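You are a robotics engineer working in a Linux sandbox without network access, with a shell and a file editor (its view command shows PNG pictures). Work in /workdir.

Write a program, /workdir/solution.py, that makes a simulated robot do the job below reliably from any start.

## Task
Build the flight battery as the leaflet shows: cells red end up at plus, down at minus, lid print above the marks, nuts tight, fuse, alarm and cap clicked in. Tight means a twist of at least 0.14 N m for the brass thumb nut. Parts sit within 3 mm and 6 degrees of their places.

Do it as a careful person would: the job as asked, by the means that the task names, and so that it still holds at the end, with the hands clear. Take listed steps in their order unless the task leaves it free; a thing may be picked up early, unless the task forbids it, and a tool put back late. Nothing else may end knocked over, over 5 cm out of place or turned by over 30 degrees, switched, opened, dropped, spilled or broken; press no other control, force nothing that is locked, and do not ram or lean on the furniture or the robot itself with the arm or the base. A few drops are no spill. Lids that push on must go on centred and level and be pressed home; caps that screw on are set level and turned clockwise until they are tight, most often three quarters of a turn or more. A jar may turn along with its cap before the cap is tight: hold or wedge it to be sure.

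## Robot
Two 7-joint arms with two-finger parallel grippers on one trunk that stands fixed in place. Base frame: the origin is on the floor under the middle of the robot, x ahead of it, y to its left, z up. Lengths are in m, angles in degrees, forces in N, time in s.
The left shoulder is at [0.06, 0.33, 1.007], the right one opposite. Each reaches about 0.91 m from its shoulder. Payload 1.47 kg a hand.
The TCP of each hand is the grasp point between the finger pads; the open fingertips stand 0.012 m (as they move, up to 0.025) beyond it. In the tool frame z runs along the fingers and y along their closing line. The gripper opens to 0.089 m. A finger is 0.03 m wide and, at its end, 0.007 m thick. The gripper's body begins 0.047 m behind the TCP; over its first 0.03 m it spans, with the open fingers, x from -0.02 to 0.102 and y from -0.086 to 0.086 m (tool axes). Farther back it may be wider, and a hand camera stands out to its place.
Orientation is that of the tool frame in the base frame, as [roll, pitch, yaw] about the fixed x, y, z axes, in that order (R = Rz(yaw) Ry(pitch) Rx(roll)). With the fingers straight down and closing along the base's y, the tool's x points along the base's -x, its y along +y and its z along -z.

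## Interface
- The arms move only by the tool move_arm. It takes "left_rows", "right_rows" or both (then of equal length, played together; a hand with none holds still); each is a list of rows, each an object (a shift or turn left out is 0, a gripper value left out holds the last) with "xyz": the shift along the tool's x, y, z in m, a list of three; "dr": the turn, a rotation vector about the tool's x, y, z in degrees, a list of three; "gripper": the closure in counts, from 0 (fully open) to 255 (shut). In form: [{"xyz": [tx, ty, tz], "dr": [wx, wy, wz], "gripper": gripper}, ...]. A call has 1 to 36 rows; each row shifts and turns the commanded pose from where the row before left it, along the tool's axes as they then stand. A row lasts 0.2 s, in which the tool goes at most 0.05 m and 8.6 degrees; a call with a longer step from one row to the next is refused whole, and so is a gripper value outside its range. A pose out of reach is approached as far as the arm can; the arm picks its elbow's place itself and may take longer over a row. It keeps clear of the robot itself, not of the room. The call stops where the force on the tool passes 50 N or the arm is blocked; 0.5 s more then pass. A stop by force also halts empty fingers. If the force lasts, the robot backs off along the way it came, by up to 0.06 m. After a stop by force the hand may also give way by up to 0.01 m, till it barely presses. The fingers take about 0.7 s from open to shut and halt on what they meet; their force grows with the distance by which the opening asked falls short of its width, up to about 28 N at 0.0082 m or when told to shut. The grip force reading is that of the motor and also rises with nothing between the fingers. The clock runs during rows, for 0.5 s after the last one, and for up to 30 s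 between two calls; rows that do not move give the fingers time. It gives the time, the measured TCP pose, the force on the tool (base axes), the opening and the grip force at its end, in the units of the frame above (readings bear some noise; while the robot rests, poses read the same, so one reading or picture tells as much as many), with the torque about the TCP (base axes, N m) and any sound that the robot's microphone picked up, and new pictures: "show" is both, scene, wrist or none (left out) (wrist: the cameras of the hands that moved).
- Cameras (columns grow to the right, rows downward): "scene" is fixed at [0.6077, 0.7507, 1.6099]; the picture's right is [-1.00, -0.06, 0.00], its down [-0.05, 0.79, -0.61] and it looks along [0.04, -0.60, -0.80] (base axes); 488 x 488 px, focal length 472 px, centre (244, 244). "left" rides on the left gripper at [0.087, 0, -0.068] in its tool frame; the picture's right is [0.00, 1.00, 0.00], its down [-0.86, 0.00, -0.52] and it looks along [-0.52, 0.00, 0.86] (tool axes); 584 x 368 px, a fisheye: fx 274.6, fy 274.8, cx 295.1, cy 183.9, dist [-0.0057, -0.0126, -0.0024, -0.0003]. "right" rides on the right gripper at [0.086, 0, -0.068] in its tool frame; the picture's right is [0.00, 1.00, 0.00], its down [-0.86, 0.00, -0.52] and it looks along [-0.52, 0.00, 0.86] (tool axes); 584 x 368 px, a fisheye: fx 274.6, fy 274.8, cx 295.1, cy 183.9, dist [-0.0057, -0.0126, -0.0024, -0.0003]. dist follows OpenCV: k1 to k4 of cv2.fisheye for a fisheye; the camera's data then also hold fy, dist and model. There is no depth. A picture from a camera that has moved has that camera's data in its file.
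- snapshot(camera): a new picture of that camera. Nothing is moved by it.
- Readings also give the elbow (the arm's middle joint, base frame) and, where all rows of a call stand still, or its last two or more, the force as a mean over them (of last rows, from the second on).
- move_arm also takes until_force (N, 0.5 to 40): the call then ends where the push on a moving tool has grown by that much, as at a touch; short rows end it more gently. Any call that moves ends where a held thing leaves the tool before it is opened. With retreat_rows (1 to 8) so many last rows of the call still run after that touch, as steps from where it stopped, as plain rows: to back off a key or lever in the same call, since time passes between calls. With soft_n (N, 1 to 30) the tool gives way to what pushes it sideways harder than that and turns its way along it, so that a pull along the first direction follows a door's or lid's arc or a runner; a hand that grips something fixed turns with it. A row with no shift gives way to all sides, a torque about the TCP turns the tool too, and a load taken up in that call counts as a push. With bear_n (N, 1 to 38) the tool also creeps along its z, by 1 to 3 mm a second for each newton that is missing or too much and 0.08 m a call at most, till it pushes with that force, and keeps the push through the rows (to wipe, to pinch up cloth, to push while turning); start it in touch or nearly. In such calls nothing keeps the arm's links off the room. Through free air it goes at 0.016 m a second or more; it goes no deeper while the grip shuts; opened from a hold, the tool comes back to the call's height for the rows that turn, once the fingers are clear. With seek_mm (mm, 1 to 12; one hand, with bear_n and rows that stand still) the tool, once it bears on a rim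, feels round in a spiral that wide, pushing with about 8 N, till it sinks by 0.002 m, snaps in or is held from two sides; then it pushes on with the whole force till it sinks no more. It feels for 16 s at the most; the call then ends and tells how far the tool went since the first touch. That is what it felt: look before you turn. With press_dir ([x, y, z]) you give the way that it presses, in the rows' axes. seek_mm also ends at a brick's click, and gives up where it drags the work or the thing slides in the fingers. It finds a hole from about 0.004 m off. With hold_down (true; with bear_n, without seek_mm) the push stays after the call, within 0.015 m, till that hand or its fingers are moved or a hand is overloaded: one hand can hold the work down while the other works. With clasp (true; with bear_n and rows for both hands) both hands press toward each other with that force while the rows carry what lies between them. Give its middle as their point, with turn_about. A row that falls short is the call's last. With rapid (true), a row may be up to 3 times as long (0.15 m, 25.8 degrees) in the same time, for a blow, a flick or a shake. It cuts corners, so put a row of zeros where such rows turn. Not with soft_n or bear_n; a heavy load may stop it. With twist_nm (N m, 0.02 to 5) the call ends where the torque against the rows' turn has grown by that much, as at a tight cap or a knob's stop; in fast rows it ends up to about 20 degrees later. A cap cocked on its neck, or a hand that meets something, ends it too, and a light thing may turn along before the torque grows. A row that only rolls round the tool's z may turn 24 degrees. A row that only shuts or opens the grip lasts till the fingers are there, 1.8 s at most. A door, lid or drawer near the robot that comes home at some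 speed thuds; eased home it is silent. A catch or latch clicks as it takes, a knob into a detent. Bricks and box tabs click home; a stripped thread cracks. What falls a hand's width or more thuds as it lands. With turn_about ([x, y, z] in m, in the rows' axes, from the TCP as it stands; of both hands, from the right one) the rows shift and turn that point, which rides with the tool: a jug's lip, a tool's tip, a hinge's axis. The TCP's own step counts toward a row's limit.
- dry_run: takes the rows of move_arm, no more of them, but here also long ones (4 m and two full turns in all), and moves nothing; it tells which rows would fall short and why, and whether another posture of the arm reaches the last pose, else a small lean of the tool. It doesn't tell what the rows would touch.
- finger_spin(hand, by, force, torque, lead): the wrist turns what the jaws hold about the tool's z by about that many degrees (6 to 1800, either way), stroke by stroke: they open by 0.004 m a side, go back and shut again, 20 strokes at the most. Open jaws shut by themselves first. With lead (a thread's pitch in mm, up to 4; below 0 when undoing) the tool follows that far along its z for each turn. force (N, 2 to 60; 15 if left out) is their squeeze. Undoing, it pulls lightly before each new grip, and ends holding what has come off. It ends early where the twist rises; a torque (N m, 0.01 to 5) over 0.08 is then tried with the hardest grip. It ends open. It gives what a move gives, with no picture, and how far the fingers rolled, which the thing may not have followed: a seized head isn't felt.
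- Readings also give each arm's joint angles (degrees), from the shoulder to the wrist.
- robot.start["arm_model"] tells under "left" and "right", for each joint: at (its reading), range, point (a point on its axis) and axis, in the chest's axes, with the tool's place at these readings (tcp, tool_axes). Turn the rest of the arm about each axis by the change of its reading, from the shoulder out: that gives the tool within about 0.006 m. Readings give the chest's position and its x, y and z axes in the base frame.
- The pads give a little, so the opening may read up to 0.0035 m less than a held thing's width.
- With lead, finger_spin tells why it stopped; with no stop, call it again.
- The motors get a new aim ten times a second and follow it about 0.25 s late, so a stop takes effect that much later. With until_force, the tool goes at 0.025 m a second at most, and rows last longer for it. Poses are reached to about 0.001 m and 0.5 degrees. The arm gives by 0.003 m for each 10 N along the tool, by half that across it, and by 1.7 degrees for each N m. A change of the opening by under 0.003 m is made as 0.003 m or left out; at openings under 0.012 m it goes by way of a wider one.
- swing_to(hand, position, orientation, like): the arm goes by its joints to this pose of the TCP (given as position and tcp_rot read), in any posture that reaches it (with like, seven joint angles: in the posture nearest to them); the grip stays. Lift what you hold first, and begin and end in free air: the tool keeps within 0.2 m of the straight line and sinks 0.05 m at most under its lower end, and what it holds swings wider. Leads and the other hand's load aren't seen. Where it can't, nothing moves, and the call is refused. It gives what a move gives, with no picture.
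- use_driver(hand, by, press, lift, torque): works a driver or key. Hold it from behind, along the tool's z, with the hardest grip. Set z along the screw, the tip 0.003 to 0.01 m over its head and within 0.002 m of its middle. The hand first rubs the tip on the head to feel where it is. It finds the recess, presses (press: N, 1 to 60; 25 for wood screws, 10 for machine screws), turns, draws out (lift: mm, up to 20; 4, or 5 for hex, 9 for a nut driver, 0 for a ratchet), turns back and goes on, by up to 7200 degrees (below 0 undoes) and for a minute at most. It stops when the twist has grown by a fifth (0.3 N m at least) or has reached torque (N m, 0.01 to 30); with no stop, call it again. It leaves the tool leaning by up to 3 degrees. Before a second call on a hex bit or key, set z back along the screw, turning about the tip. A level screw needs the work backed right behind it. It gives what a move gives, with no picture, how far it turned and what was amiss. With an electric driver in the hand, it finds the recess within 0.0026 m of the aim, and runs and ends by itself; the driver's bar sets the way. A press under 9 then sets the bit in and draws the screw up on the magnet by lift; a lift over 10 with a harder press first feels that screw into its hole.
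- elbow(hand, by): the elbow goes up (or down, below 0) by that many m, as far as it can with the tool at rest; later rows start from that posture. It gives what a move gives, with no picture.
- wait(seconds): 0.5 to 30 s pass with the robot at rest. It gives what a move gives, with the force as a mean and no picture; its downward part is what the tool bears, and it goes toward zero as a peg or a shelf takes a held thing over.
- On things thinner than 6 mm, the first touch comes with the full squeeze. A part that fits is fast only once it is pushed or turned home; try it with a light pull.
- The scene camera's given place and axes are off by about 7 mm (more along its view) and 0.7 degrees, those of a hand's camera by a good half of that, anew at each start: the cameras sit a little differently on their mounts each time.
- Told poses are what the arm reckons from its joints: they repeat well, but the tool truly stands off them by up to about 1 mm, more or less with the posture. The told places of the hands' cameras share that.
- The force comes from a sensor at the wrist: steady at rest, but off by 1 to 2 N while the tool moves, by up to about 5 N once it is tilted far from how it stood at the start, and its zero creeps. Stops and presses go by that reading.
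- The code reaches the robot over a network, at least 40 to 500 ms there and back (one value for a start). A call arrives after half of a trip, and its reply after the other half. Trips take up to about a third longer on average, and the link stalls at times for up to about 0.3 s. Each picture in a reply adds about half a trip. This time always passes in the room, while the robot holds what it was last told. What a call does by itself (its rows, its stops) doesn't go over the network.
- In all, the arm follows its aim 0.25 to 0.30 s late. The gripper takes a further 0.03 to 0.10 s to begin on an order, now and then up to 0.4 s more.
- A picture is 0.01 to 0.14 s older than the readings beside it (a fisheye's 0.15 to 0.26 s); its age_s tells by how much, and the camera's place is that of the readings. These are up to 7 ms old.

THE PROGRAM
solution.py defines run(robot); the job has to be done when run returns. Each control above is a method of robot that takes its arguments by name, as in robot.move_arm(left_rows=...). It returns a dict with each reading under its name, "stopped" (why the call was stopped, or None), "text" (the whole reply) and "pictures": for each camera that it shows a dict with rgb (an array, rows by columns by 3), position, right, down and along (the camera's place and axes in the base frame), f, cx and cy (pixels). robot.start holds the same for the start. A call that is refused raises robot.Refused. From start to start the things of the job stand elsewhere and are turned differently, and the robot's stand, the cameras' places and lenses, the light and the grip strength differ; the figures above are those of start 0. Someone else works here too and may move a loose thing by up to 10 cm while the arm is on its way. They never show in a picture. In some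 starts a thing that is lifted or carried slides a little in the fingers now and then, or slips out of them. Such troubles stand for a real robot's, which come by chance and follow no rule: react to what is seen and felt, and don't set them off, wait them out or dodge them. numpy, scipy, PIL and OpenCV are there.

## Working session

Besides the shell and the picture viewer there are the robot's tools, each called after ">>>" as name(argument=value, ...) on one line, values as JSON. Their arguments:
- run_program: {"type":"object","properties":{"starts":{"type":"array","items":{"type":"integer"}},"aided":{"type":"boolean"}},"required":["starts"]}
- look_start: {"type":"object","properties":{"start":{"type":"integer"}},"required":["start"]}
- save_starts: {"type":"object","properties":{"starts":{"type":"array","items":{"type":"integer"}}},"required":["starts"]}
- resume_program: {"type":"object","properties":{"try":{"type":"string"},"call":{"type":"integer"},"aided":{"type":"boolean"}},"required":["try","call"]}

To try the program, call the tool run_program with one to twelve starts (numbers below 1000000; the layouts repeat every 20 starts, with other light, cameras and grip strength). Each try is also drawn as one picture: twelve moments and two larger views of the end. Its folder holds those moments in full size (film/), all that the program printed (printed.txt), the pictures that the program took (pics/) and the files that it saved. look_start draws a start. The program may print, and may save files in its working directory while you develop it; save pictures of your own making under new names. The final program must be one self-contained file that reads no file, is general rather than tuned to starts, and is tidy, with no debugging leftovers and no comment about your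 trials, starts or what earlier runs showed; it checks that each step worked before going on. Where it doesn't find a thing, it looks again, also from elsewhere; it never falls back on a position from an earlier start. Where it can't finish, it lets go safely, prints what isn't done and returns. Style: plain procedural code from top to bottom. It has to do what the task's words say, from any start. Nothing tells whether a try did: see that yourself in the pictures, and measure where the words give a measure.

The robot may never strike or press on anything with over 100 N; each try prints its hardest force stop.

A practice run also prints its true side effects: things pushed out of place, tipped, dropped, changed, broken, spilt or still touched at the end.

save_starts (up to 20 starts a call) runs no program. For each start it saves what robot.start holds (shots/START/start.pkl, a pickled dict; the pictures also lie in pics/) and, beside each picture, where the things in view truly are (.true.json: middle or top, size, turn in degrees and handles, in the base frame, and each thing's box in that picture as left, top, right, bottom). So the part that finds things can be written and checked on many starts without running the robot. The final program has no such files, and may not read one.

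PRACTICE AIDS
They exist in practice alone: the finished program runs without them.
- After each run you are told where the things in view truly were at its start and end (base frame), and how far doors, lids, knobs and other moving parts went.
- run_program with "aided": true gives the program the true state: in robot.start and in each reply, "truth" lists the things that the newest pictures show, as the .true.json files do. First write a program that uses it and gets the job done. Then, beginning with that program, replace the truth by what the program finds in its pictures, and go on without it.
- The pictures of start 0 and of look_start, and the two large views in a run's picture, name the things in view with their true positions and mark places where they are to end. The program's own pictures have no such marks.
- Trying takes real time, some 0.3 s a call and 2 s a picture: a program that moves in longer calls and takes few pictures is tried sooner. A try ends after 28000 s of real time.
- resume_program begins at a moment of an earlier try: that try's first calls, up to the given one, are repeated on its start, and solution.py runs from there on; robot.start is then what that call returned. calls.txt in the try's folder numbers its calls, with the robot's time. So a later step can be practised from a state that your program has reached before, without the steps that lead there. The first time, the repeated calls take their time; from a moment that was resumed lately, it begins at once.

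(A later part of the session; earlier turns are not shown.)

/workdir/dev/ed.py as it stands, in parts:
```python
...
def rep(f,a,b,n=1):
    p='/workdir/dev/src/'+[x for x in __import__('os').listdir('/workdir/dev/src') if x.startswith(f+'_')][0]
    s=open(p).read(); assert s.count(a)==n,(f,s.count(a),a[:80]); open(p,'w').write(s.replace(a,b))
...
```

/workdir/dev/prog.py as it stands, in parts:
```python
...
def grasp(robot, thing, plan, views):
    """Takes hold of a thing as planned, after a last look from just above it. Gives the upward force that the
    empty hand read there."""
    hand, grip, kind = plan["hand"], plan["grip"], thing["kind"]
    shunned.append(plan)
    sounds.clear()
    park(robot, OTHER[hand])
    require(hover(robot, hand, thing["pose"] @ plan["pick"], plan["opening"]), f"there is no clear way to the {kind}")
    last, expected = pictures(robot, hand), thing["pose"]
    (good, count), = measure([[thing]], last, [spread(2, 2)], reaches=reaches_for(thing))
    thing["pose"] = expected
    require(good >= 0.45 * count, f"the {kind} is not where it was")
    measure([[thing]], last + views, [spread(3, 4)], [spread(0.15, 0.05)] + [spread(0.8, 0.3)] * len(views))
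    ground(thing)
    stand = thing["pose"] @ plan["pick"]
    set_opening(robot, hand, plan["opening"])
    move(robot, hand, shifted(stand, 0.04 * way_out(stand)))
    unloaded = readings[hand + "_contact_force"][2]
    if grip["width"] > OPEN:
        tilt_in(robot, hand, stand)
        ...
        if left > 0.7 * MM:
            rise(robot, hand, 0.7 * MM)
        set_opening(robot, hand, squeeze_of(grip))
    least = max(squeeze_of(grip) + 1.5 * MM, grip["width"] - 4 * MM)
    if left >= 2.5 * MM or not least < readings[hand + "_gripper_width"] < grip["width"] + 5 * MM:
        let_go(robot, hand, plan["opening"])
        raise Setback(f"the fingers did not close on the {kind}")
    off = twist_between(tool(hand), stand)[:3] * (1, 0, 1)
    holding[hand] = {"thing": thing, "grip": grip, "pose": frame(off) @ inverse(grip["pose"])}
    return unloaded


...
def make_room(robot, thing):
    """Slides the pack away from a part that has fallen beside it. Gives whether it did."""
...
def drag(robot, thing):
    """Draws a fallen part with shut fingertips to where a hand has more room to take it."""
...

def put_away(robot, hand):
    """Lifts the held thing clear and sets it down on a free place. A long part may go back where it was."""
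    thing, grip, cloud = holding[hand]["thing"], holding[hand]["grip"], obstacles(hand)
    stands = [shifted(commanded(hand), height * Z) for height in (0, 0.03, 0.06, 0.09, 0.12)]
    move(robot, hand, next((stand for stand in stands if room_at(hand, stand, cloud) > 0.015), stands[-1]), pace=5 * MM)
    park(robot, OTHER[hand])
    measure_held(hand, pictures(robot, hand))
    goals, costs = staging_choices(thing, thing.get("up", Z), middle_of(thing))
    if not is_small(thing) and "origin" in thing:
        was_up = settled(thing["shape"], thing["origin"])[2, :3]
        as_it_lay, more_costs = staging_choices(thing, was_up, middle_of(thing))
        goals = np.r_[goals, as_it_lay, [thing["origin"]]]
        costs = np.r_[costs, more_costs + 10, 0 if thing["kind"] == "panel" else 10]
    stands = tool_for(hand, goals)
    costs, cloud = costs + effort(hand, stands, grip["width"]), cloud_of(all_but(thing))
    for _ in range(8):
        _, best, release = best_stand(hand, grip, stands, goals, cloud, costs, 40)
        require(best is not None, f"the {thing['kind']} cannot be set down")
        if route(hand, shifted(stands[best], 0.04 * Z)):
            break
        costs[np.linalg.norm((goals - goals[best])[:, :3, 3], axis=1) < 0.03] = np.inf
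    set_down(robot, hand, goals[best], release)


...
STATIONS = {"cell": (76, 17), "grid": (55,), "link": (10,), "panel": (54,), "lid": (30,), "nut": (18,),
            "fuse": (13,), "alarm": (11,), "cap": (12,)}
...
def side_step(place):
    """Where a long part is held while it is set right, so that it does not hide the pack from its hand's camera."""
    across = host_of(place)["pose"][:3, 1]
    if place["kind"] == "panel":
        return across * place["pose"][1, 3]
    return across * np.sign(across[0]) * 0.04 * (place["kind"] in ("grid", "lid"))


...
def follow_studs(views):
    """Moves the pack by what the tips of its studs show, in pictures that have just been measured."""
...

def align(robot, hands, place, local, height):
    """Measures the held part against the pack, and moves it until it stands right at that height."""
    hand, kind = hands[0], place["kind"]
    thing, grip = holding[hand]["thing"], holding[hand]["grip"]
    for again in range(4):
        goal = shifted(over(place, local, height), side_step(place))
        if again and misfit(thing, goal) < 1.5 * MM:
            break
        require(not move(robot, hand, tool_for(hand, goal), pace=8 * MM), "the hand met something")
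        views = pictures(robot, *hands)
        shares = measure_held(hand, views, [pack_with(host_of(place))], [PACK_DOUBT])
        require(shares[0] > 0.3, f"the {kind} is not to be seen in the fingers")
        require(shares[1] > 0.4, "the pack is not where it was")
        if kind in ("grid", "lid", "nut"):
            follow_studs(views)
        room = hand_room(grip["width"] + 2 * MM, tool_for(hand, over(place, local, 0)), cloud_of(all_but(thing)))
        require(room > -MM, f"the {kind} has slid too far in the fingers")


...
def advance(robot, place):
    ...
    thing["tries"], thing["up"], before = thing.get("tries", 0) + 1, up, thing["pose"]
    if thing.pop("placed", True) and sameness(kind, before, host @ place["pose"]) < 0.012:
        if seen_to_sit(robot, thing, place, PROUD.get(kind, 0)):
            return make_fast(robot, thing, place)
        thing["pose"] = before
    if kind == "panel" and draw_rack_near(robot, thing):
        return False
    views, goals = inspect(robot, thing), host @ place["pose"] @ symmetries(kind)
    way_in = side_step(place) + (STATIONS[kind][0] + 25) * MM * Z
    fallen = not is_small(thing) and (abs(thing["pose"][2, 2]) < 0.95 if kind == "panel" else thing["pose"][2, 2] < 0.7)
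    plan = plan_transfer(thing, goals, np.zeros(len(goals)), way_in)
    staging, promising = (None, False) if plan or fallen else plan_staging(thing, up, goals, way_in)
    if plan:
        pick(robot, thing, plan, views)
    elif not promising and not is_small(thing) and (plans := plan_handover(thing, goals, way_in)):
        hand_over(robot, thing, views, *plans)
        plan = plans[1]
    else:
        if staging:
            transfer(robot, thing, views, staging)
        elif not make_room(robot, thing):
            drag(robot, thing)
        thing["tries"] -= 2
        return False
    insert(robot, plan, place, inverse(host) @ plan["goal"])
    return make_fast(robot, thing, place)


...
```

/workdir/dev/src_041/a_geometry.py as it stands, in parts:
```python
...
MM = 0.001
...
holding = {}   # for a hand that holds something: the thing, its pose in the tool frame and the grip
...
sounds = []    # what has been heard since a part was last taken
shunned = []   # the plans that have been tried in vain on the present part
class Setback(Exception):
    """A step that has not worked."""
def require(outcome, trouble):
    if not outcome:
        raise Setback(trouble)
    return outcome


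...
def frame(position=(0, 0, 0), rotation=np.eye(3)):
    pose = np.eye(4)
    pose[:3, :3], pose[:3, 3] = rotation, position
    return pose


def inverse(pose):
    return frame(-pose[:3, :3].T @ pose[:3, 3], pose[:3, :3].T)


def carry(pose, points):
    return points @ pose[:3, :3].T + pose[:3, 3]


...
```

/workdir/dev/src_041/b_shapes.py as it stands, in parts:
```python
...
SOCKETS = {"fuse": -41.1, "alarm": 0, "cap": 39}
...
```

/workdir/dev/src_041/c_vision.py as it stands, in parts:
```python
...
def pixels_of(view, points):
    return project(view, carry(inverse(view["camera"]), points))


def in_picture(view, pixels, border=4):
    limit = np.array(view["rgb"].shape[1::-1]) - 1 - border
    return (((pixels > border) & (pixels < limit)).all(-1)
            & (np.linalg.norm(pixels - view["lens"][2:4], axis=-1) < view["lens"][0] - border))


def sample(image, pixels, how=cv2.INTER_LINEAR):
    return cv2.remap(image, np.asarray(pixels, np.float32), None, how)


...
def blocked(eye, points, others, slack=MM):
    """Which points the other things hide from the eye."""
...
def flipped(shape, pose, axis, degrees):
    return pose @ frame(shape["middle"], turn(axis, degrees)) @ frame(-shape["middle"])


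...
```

```bash
cd /workdir/dev; cat res.sh res2.sh full.sh drop.sh; cat dbg.py; ls /workdir/runs/042_start1019 | grep state | tail -30 | tr '\n' ' '
```

```text
#!/bin/bash
# res.sh run_dir call : make solution.py resume there
cat > /workdir/solution.py <<EOT
import sys; sys.path.insert(0,'/workdir/dev')
import dbg
def run(robot): dbg.run(robot,dbg.resume('/workdir/runs/$1/state$(printf %04d $2).pkl'))
EOT
#!/bin/bash
# res2.sh run_dir call kind : resume there and stop once that kind is all fitted
cat > /workdir/solution.py <<EOT
import sys; sys.path.insert(0,'/workdir/dev')
import dbg, prog as P
def fix(r,s):
    if s['name']=='free_hands': P.free_hands(r)
    P.take_stock(r,0)
    for place in s['seats']:
        if place['kind']=='$3' and not any(t.get('fitted') is place for t in P.things): P.persist(r,P.advance,place)
    return True
def run(robot): dbg.run(robot,dbg.resume('/workdir/runs/$1/state$(printf %04d $2).pkl',fix))
EOT
#!/bin/bash
cd /workdir/dev; ./build.sh
cat > /workdir/solution.py <<EOT
import sys; sys.path.insert(0,'/workdir/dev')
import dbg
def run(robot): dbg.run(robot)
EOT
#!/bin/bash
cd /workdir/dev; ./build.sh
cat > /workdir/solution.py <<EOT
import sys; sys.path.insert(0,'/workdir/dev')
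import drops
def run(robot): drops.run(robot$1)
EOT
# development wrapper: tracing, saved pictures with the model's state, checkpoints for resume_program
import os; os.environ['OMP_NUM_THREADS']=os.environ['OPENBLAS_NUM_THREADS']='1'
import sys,pickle,time,shutil,traceback,json,resource
import numpy as np, cv2
cv2.setNumThreads(1)
import prog as P
np.set_printoptions(precision=2,suppress=True,linewidth=200)
G={'calls':0,'depth':0,'view':0,'meas':0,'seats':None}
def log(*a):
    G['f'].write('%4d %4.0f '%(G['calls'],P.readings.get('time',0))+' '*G['depth']+' '.join(str(x) for x in a)+'\n'); G['f'].flush()
def fmt(x):
    if isinstance(x,dict):
        if 'shape' in x and 'pose' in x:
            R=x['pose'][:3,:3]; return '%s%s up%s yaw%.1f'%(x['kind'],np.round(P.middle_of(x)*1000,1),np.round(R[2],2),np.degrees(np.arctan2(R[1,0],R[0,0])))+(' m%.2f f%.2f'%(x['match'],x['fit']) if 'match' in x else '')
        if 'grip' in x: g=x['grip']; return 'plan(%s c%.1f %s place lean %d open %d/%d)'%(x['hand'],x['cost'],'XYZ'[g['axis'].argmax()],P.angle_between(-(x['goal']@g['pose'])[:3,2],P.Z),x['opening']*1000,x['release']*1000)
        if 'host' in x: return 'seat(%s %s)'%(x['kind'],np.round(x['pose'][:3,3]*1000))
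        return '{}'
    if isinstance(x,np.ndarray):
        if x.shape==(4,4): return 'P%s z%s x%s'%(np.round(x[:3,3]*1000,1),np.round(x[:3,2],2),np.round(x[:3,0],2))
        return str(x.tolist() if x.size<7 and x.dtype==int else np.round(x,4).tolist()) if x.size<7 else 'arr'
    if isinstance(x,(list,tuple)): return '['+','.join(fmt(y) for y in x[:7])+']'
    if isinstance(x,(float,np.floating)): return '%.4f'%x
    if isinstance(x,(str,bool,int,np.bool_)) or x is None: return str(x)
    return ''
class Robot:
    def __init__(s,r): s.r=r; s.Refused=r.Refused; s.start=r.start
    def __getattr__(s,n):
        def call(**kw):
            G['calls']+=1
            try: r=getattr(s.r,n)(**kw)
            except s.r.Refused as e:
                G['calls']-=1; log('REFUSED',n,str(e)[:30],P.joints(kw['hand']).round() if 'like' in kw else '',np.round(kw.get('like',0))); raise
            if n=='swing_to': open('swings.txt','a').write('%s %s %s %s\n'%(kw['hand'] in P.holding,P.joints(kw['hand']).round(),np.round(kw['like']),np.round(r[kw['hand']+'_joint angles'])))
            if n!='snapshot':
                h=kw.get('hand') or ('left' if 'left_rows' in kw else 'right')
                extra=[l for l in r['text'].split('\n') if l and not l.startswith(('left_','right_','chest','time')) and 'joints allow' not in l]
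                if r['stopped'] or extra or abs(r[h+'_contact_force'][2])>5 or 'until_force' in kw or 'bear_n' in kw or n=='finger_spin' or 'gripper' in (kw.get(h+'_rows') or [{}])[0]:
                    log('.',n,h,np.round(np.array(r[h+'_position'])*1000,1),'F',r[h+'_contact_force'],'T',r[h+'_wrist_torque'],'w%.1f'%(r[h+'_gripper_width']*1000),(r['stopped'] or '').replace('the force on the tool changed by as much as was asked; the commanded pose now lies on the row\'s line, as far along as the tool got','TOUCH'),' | '.join(extra).replace(r['stopped'] or '@','')[:500])
            return r
        return call
def strip(t): return {k:v for k,v in t.items() if k!='shape'}
def trace(name,enter=True):
    f=getattr(P,name)
    def g(*a,**k):
        s='%s(%s)'%(name,' '.join(x for x in (fmt(x) for x in a) if x and x not in('{}',) and not x.startswith('[{}')))
        if name in CHECK: checkpoint(name,a)
        if enter: log('>',s)
        G['depth']+=1; t0=time.process_time()
        try: r=f(*a,**k)
        except P.Setback as e:
            if not hasattr(e,'seen'): e.seen=1; log('SETBACK',name,e)
            raise
        finally: G['depth']-=1
        log('<',name if enter else s,'=',fmt(r),'%.0fs'%(time.process_time()-t0) if time.process_time()-t0>2 else '')
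        return r
    setattr(P,name,g)
CHECK=('advance','free_hands','insert','bring_base_near','find_marks','tighten_nuts','make_fast')
def checkpoint(name,a):
    shapes=[t.pop('shape') for t in P.things]
    try: pickle.dump({'things':P.things,'holding':P.holding,'mounts':P.mounts,'whites':P.whites,'readings':P.readings,'aims':P.aims,'homes':P.homes,'sounds':P.sounds,'seats':G['seats'],'name':name,'args':a[1:]},open('state%04d.pkl'%G['calls'],'wb'))
    finally:
        for t,s in zip(P.things,shapes): t['shape']=s
def restore(path):
    s=pickle.load(open(path,'rb'))
    P.things[:]=s['things']
    for t in P.things: t['shape']=P.shape_of(t['kind'])
    for k in('holding','mounts','whites','readings','aims','homes'): getattr(P,k).clear(); getattr(P,k).update(s.get(k,{}))
    G['seats']=s['seats']; return s
def patch():
    pictures,measure,build=P.pictures,P.measure,P.build
    def pics(robot,*hands):
        views=pictures(robot,*hands)
        for v in views:
            G['view']+=1; v['id']=G['view']
            pickle.dump({**{k:x for k,x in v.items() if k not in('rgb','hands')},'png':cv2.imencode('.png',v['rgb'])[1],'hands':[(h['pose'],P.readings[n+'_gripper_width']) for h,n in zip(v['hands'],(v['hand'],P.OTHER[v['hand']]))],'things':[(t['kind'],t['pose']) for t in P.things]},open('view%03d.pkl'%v['id'],'wb'))
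        log('views',[(v['id'],v['hand'][0]) for v in views]); return views
    def meas(groups,views,*a,**k):
        caller=sys._getframe(1).f_code.co_name
        caller='measure_held' if caller=='fitted_shares' else caller
        if caller in('sharpened','follow_slide'): return measure(groups,views,*a,**k)
        targets=[g[0] for g in groups]
        before=[t['pose'] for t in targets]; r=measure(groups,views,*a,**k); G['meas']+=1
        pickle.dump({'views':[v['id'] for v in views],'targets':[(t['kind'],b,t['pose']) for t,b in zip(targets,before)],'things':[(t['kind'],t['pose']) for t in P.all_but(*targets)],'args':a,'refined':[v['refined'] for v in views],'riders':[[t['kind'] for t in g[1:]] for g in groups]},open('meas%03d.pkl'%G['meas'],'wb'))
        log('measure#%d'%G['meas'],caller,'; '.join('%s %d/%d d%s r%s'%(t['kind'],*f,(P.middle_of(t)-P.carry(b,t['shape']['middle']))*1000,np.degrees(P.turn_vector(t['pose'][:3,:3]@b[:3,:3].T)).round(1)) for t,b,f in zip(targets,before,r)))
        return r
    def bld(robot,seats): G['seats']=seats; return build(robot,[s for s in seats if not any(t.get('fitted') is s for t in P.things)])
    P.pictures,P.measure,P.build=pics,meas,bld
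    for n in open('/workdir/dev/trace.txt').read().split():
        if hasattr(P,n.lstrip('-')): trace(n.lstrip('-'),not n.startswith('-'))
    travel=P.travel
    def trav(robot,hand,goal,*a):
        r=travel(robot,hand,goal,*a)
        if not r: log('travel FAILED',hand,fmt(goal))
        return r
    P.travel=trav
def run(robot,hook=None):
    G['f']=open('log.txt','w'); shutil.copy('/workdir/dev/prog.py','prog_used.py'); patch(); r=Robot(robot); t0=time.time()
    try:
        if hook: hook(r)
        else: P.run(r)
    except SystemExit: log('exit')
    except Exception: log(traceback.format_exc()); print(traceback.format_exc()[-600:])
    log('END real %.0f cpu %.0f mem %d'%(time.time()-t0,time.process_time(),resource.getrusage(resource.RUSAGE_SELF).ru_maxrss/1000))
def resume(path,fix=None):
    def hook(r):
        s=restore(path); G['calls']=int(path[-8:-4]); P.note({k:v for k,v in r.start.items() if k!='arm_model'})
        if fix and fix(r,s): return
        if s['name'] in('bring_base_near','find_marks'):
            if s['name']=='bring_base_near': P.persist(r,P.bring_base_near)
            G['seats']=P.seats_of(P.persist(r,P.find_marks))
        elif s['name']=='insert':
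            t=P.holding[s['args'][0]['hand']]['thing']; P.insert(r,*s['args']); P.make_fast(r,t,s['args'][1])
        elif s['name']=='free_hands': P.free_hands(r); P.take_stock(r,0)
        elif s['name']=='tighten_nuts': P.persist(r,P.tighten_nuts)
        P.build(r,G['seats']); P.free_hands(r)
    return hook
state1826.pkl state1842.pkl state1872.pkl state1888.pkl state1918.pkl state1935.pkl state1963.pkl state1980.pkl state2008.pkl state2024.pkl state2054.pkl state2070.pkl state2100.pkl state2117.pkl state2145.pkl state2162.pkl state2190.pkl state2206.pkl state2236.pkl state2252.pkl state2282.pkl state2299.pkl state2327.pkl state2344.pkl state2372.pkl state2388.pkl state2418.pkl state2434.pkl state2464.pkl state2481.pkl 
```

```bash
cd /workdir/dev; cat k.sh; ./k.sh 042_1019 1600 1700 170 | head -70
```

```text
#!/bin/bash
# k.sh RUN_START from to [width]: key events only
f=$(ls -d ../runs/${1/_/*start})/log.txt
awk -v a=$2 -v b=$3 '$1+0>=a && $1+0<=b' $f | grep "SETBACK\|DROP\|> pick\|> drag\|> hand_over\|> set_down\|< plan_hand\|< plan_stag\|< search\|travel FAILED\|heard\|> put_away\|> slide_rack\|Error" | sed -E 's/^ *([0-9]+) +[0-9]+ +/\1 /; s/ m[-0-9.]+ f[0-9.]+//g; s/(-?[0-9]+)\.[0-9]([] ])/\1\2/g; s/ +/ /g; s/plan_staging\(.*\) =/stage =/; s/plan_handover\(.*\) = \[?(None|plan).*/handover \1/; s/search\([a-z]+ \[[^=]*=/search/; s/ open [0-9/]+//; s/ F \[.*heard/ heard/' | cut -c1-${4:-130}
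1611 DROP alarm[580 -81 933] up[-0. -0. 1.] yaw-93.3
1613 SETBACK offer the alarm slipped out of the fingers
1644 < search alarm[560 -28 747] up[-0.04 1. 0.02] yaw-147 3s
1660 < stage = [plan(right c19 Z place lean 54),True] 9s
1660 > pick(alarm[559 -29 746] up[-0. -1. -0.] yaw32 plan(right c19 Z place lean 54))
1660 SETBACK grasp there is no clear way to the alarm
```

```bash
cd /workdir/dev; awk '$1+0>=1644 && $1+0<=1760' ../runs/042_start1019/log.txt | grep -v "measure#\|views\|  \. " | cut -c1-220 | head -50; ls ../runs/042_start1019 | grep state16
```

```text
1644 3292  > find_pack()
1644 3292  < find_pack = None 
1644 3292  < search(alarm [0.7, 0.0] 1) = alarm[560.1 -28.7 747.5] up[-0.04  1.    0.02] yaw-147.6 m0.53 f0.75 3s
1644 3292 < take_stock = None 6s
1644 3292 > advance(seat(alarm [ 0.  0. 20.]))
1644 3292  > inspect(alarm[560.1 -28.7 746.8] up[ 0.  1. -0.] yaw-147.5 m0.53 f0.75)
1660 3324  < inspect = [{},{},{}] 5s
1660 3324  < plan_transfer(alarm[559.1 -29.2 746.8] up[-0. -1. -0.] yaw32.7 m0.53 f0.75 arr [0.0, 0.0] [0.0, 0.0, 0.036]) = None 
1660 3324   < plan_transfer(alarm[559.1 -29.2 746.8] up[-0. -1. -0.] yaw32.7 m0.53 f0.75 arr arr) = plan(right c19.3 Z place lean 54 open 43/43) 6s
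1660 3324   < plan_transfer(alarm[ 580.  -210.   746.8] up[-0.  1.  0.] yaw-80.0 m0.53 f0.75 arr [0.0, 0.0] [0.0, 0.0, 0.036]) = plan(left c6.1 X place lean 35 open 40/29) 3s
1660 3324  < plan_staging(alarm[559.1 -29.2 746.8] up[-0. -1. -0.] yaw32.7 m0.53 f0.75 [0.0, 0.0, 1.0] arr [0.0, 0.0, 0.036]) = [plan(right c19.3 Z place lean 54 open 43/43),True] 9s
1660 3324  > pick(alarm[559.1 -29.2 746.8] up[-0. -1. -0.] yaw32.7 m0.53 f0.75 plan(right c19.3 Z place lean 54 open 43/43))
1660 3324   > grasp(alarm[559.1 -29.2 746.8] up[-0. -1. -0.] yaw32.7 m0.53 f0.75 plan(right c19.3 Z place lean 54 open 43/43))
1660 3324    SETBACK grasp there is no clear way to the alarm
1660 3324 > free_hands()
1662 3340 < free_hands = None 
1662 3340 > take_stock(0.0350)
1690 3379  > find_pack()
1690 3379  < find_pack = None 
1690 3379 < take_stock = None 3s
1690 3379 > advance(seat(alarm [ 0.  0. 20.]))
1690 3379  > inspect(alarm[559.4 -29.1 746.8] up[-0. -1. -0.] yaw32.2 m0.53 f0.75)
1706 3409  < inspect = [{},{},{}] 5s
1706 3409  < plan_transfer(alarm[558.9 -29.3 746.8] up[-0. -1. -0.] yaw32.0 m0.53 f0.75 arr [0.0, 0.0] [0.0, 0.0, 0.036]) = None 
1706 3409   < plan_transfer(alarm[558.9 -29.3 746.8] up[-0. -1. -0.] yaw32.0 m0.53 f0.75 arr arr) = plan(right c18.5 Z place lean 48 open 37/43) 5s
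1706 3409   < plan_transfer(alarm[ 580.  -210.   746.8] up[ 0. -1.  0.] yaw100.0 m0.53 f0.75 arr [0.0, 0.0] [0.0, 0.0, 0.036]) = plan(left c6.1 X place lean 36 open 40/29) 4s
1706 3409  < plan_staging(alarm[558.9 -29.3 746.8] up[-0. -1. -0.] yaw32.0 m0.53 f0.75 [0.0, 0.0, 1.0] arr [0.0, 0.0, 0.036]) = [plan(right c18.5 Z place lean 48 open 37/43),True] 9s
1706 3409  > pick(alarm[558.9 -29.3 746.8] up[-0. -1. -0.] yaw32.0 m0.53 f0.75 plan(right c18.5 Z place lean 48 open 37/43))
1706 3409   > grasp(alarm[558.9 -29.3 746.8] up[-0. -1. -0.] yaw32.0 m0.53 f0.75 plan(right c18.5 Z place lean 48 open 37/43))
1706 3409    SETBACK grasp there is no clear way to the alarm
1706 3409 > free_hands()
1708 3424 < free_hands = None 
1708 3424 > take_stock(-0.0350)
1736 3464  > find_pack()
1736 3464  < find_pack = None 
1736 3464 < take_stock = None 3s
1736 3464 > advance(seat(alarm [ 0.  0. 20.]))
1736 3464  > inspect(alarm[559.4 -29.2 746.8] up[-0. -1.  0.] yaw32.1 m0.53 f0.75)
1752 3494  < inspect = [{},{},{}] 5s
1752 3494  < plan_transfer(alarm[559.  -29.1 746.8] up[-0. -1. -0.] yaw33.0 m0.53 f0.75 arr [0.0, 0.0] [0.0, 0.0, 0.036]) = None 
1752 3494   < plan_transfer(alarm[559.  -29.1 746.8] up[-0. -1. -0.] yaw33.0 m0.53 f0.75 arr arr) = plan(left c19.3 Z place lean 54 open 37/43) 6s
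1752 3494   < plan_transfer(alarm[640.  450.  746.8] up[ 0. -1.  0.] yaw100.0 m0.53 f0.75 arr [0.0, 0.0] [0.0, 0.0, 0.036]) = plan(left c6.1 X place lean 35 open 40/29) 3s
1752 3494  < plan_staging(alarm[559.  -29.1 746.8] up[-0. -1. -0.] yaw33.0 m0.53 f0.75 [0.0, 0.0, 1.0] arr [0.0, 0.0, 0.036]) = [plan(left c19.3 Z place lean 54 open 37/43),True] 9s
1752 3494  > pick(alarm[559.  -29.1 746.8] up[-0. -1. -0.] yaw33.0 m0.53 f0.75 plan(left c19.3 Z place lean 54 open 37/43))
1752 3494   > grasp(alarm[559.  -29.1 746.8] up[-0. -1. -0.] yaw33.0 m0.53 f0.75 plan(left c19.3 Z place lean 54 open 37/43))
1753 3508    SETBACK grasp there is no clear way to the alarm
1753 3508 > free_hands()
1753 3508 < free_hands = None 
1753 3508 > take_stock(0.0000)
state1607.pkl
state1613.pkl
state1644.pkl
state1660.pkl
state1690.pkl
```

```bash
cd /workdir/dev; cat > e1.py <<'EOF'
from ed import *
rep('f','''    shunned.append(plan)
    sounds.clear()
''','''    shunned.append(plan)
    misses = thing.get("misses", 0)
    thing["misses"] = misses + 1
    sounds.clear()
''')
rep('f','''require(good >= 0.45 * count, f"the {kind} is not where it was")''','''require(good >= (0.45 - 0.06 * min(misses, 2)) * count, f"the {kind} is not where it was")''')
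rep('f','''    holding[hand] = {"thing": thing, "grip": grip, "pose": frame(off) @ inverse(grip["pose"])}
''','''    holding[hand] = {"thing": thing, "grip": grip, "pose": frame(off) @ inverse(grip["pose"])}
    thing["misses"] = 0
''')
rep('f','''def put_away(robot, hand):''','''def loosen(robot, thing):
    """Gives the hands more room at a part that they do not get hold of."""
    thing["misses"] = 0
    if not make_room(robot, thing):
        drag(robot, thing)


def put_away(robot, hand):''')
rep('g','''    way_in = side_step(place) + (STATIONS[kind][0] + 25) * MM * Z
''','''    if thing.get("misses", 0) > 2:
        loosen(robot, thing)
        return False
    way_in = side_step(place) + (STATIONS[kind][0] + 25) * MM * Z
''')
rep('g','''        elif not make_room(robot, thing):
            drag(robot, thing)
''','''        else:
            loosen(robot, thing)
''')
rep('g','''def align(robot, hands, place, local, height):''','''def is_reversed(lid, views):
    """Whether the lid's yellow socket shows where its black one should be."""
    patch = np.moveaxis(np.mgrid[-8:9:2, -4:5:8, 16:21:2], 0, -1).reshape(-1, 3) * MM
    points, votes = carry(lid["pose"], patch + np.outer((SOCKETS["fuse"], SOCKETS["cap"]), X)[:, None] * MM), []
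    for view in views:
        pixels = pixels_of({**view, "camera": view["refined"]}, points)
        hidden = blocked(view["camera"][:3, 3], points.reshape(-1, 3), view["hands"]).reshape(2, -1)
        _, green, blue = np.moveaxis(np.log(sample(view["rgb"], pixels) + 10.0), 2, 0)
        votes += list(((green - blue - 0.45) * [[1], [-1]])[in_picture(view, pixels) & ~hidden])
    return sum(votes) > 0.1 * len(votes) + 3


def align(robot, hands, place, local, height):''')
rep('g','''        if kind in ("grid", "lid", "nut"):
            follow_studs(views)
''','''        if kind == "lid" and is_reversed(thing, views):
            holding[hand]["pose"] = flipped(thing["shape"], holding[hand]["pose"], holding[hand]["pose"][:3, 2], 180)
            raise Setback("the lid is the wrong way round")
        if kind in ("grid", "lid", "nut"):
            follow_studs(views)
''')
EOF
grep -n "def flipped" -A6 src/a_geometry.py src/b_shapes.py src/c_vision.py; grep -n "def in_picture" -A4 src/*.py; grep -n "def pixels_of" -A14 src/*.py; grep -n "def sample" -A6 src/*.py; grep -n "def blocked" -A14 src/*.py; grep -n '"refined"' src/c_vision.py
```

```text
src/c_vision.py:274:def flipped(shape, pose, axis, degrees):
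src/c_vision.py-275-    return pose @ frame(shape["middle"], turn(axis, degrees)) @ frame(-shape["middle"])
src/c_vision.py-276-
src/c_vision.py-277-
src/c_vision.py-278-def settled(shape, pose):
src/c_vision.py-279-    """The pose turned into its nearest rest and let down onto what is under it."""
src/c_vision.py-280-    up = pose[:3, :3] @ shape["rests"][(shape["rests"] @ pose[2, :3]).argmax()]
src/c_vision.py:36:def in_picture(view, pixels, border=4):
src/c_vision.py-37-    limit = np.array(view["rgb"].shape[1::-1]) - 1 - border
src/c_vision.py-38-    return (((pixels > border) & (pixels < limit)).all(-1)
src/c_vision.py-39-            & (np.linalg.norm(pixels - view["lens"][2:4], axis=-1) < view["lens"][0] - border))
src/c_vision.py-40-
src/c_vision.py:32:def pixels_of(view, points):
src/c_vision.py-33-    return project(view, carry(inverse(view["camera"]), points))
src/c_vision.py-34-
src/c_vision.py-35-
src/c_vision.py-36-def in_picture(view, pixels, border=4):
src/c_vision.py-37-    limit = np.array(view["rgb"].shape[1::-1]) - 1 - border
src/c_vision.py-38-    return (((pixels > border) & (pixels < limit)).all(-1)
src/c_vision.py-39-            & (np.linalg.norm(pixels - view["lens"][2:4], axis=-1) < view["lens"][0] - border))
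src/c_vision.py-40-
src/c_vision.py-41-
src/c_vision.py-42-def sample(image, pixels, how=cv2.INTER_LINEAR):
src/c_vision.py-43-    return cv2.remap(image, np.asarray(pixels, np.float32), None, how)
src/c_vision.py-44-
src/c_vision.py-45-
src/c_vision.py-46-@lru_cache(maxsize=None)
src/c_vision.py:42:def sample(image, pixels, how=cv2.INTER_LINEAR):
src/c_vision.py-43-    return cv2.remap(image, np.asarray(pixels, np.float32), None, how)
src/c_vision.py-44-
src/c_vision.py-45-
src/c_vision.py-46-@lru_cache(maxsize=None)
src/c_vision.py-47-def coarse_rays(lens, size):
src/c_vision.py-48-    """The rays of a picture at half its size, in the camera's frame."""
src/c_vision.py:147:def blocked(eye, points, others, slack=MM):
src/c_vision.py-148-    """Which points the other things hide from the eye."""
src/c_vision.py-149-    rays, far = unit(points - eye), np.linalg.norm(points - eye, axis=1)
src/c_vision.py-150-    hidden = np.zeros(len(points), bool)
src/c_vision.py-151-    for other in others:
src/c_vision.py-152-        offset, back = middle_of(other) - eye, inverse(other["pose"])
src/c_vision.py-153-        near = np.linalg.norm(offset - rays * np.clip(rays @ offset, 0, far)[:, None], axis=1)
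src/c_vision.py-154-        near = near < other["shape"]["radius"]
src/c_vision.py-155-        if near.any():
src/c_vision.py-156-            depth = cast(other["shape"]["blocks"], carry(back, eye), rays[near] @ back[:3, :3].T)[0]
src/c_vision.py-157-            hidden[near] |= depth < far[near] - slack
src/c_vision.py-158-    return hidden
src/c_vision.py-159-
src/c_vision.py-160-
src/c_vision.py-161-def likely_spots(kind, views, count, near, within):
502:        view["refined"] = view["camera"] @ twisted(twist)
```

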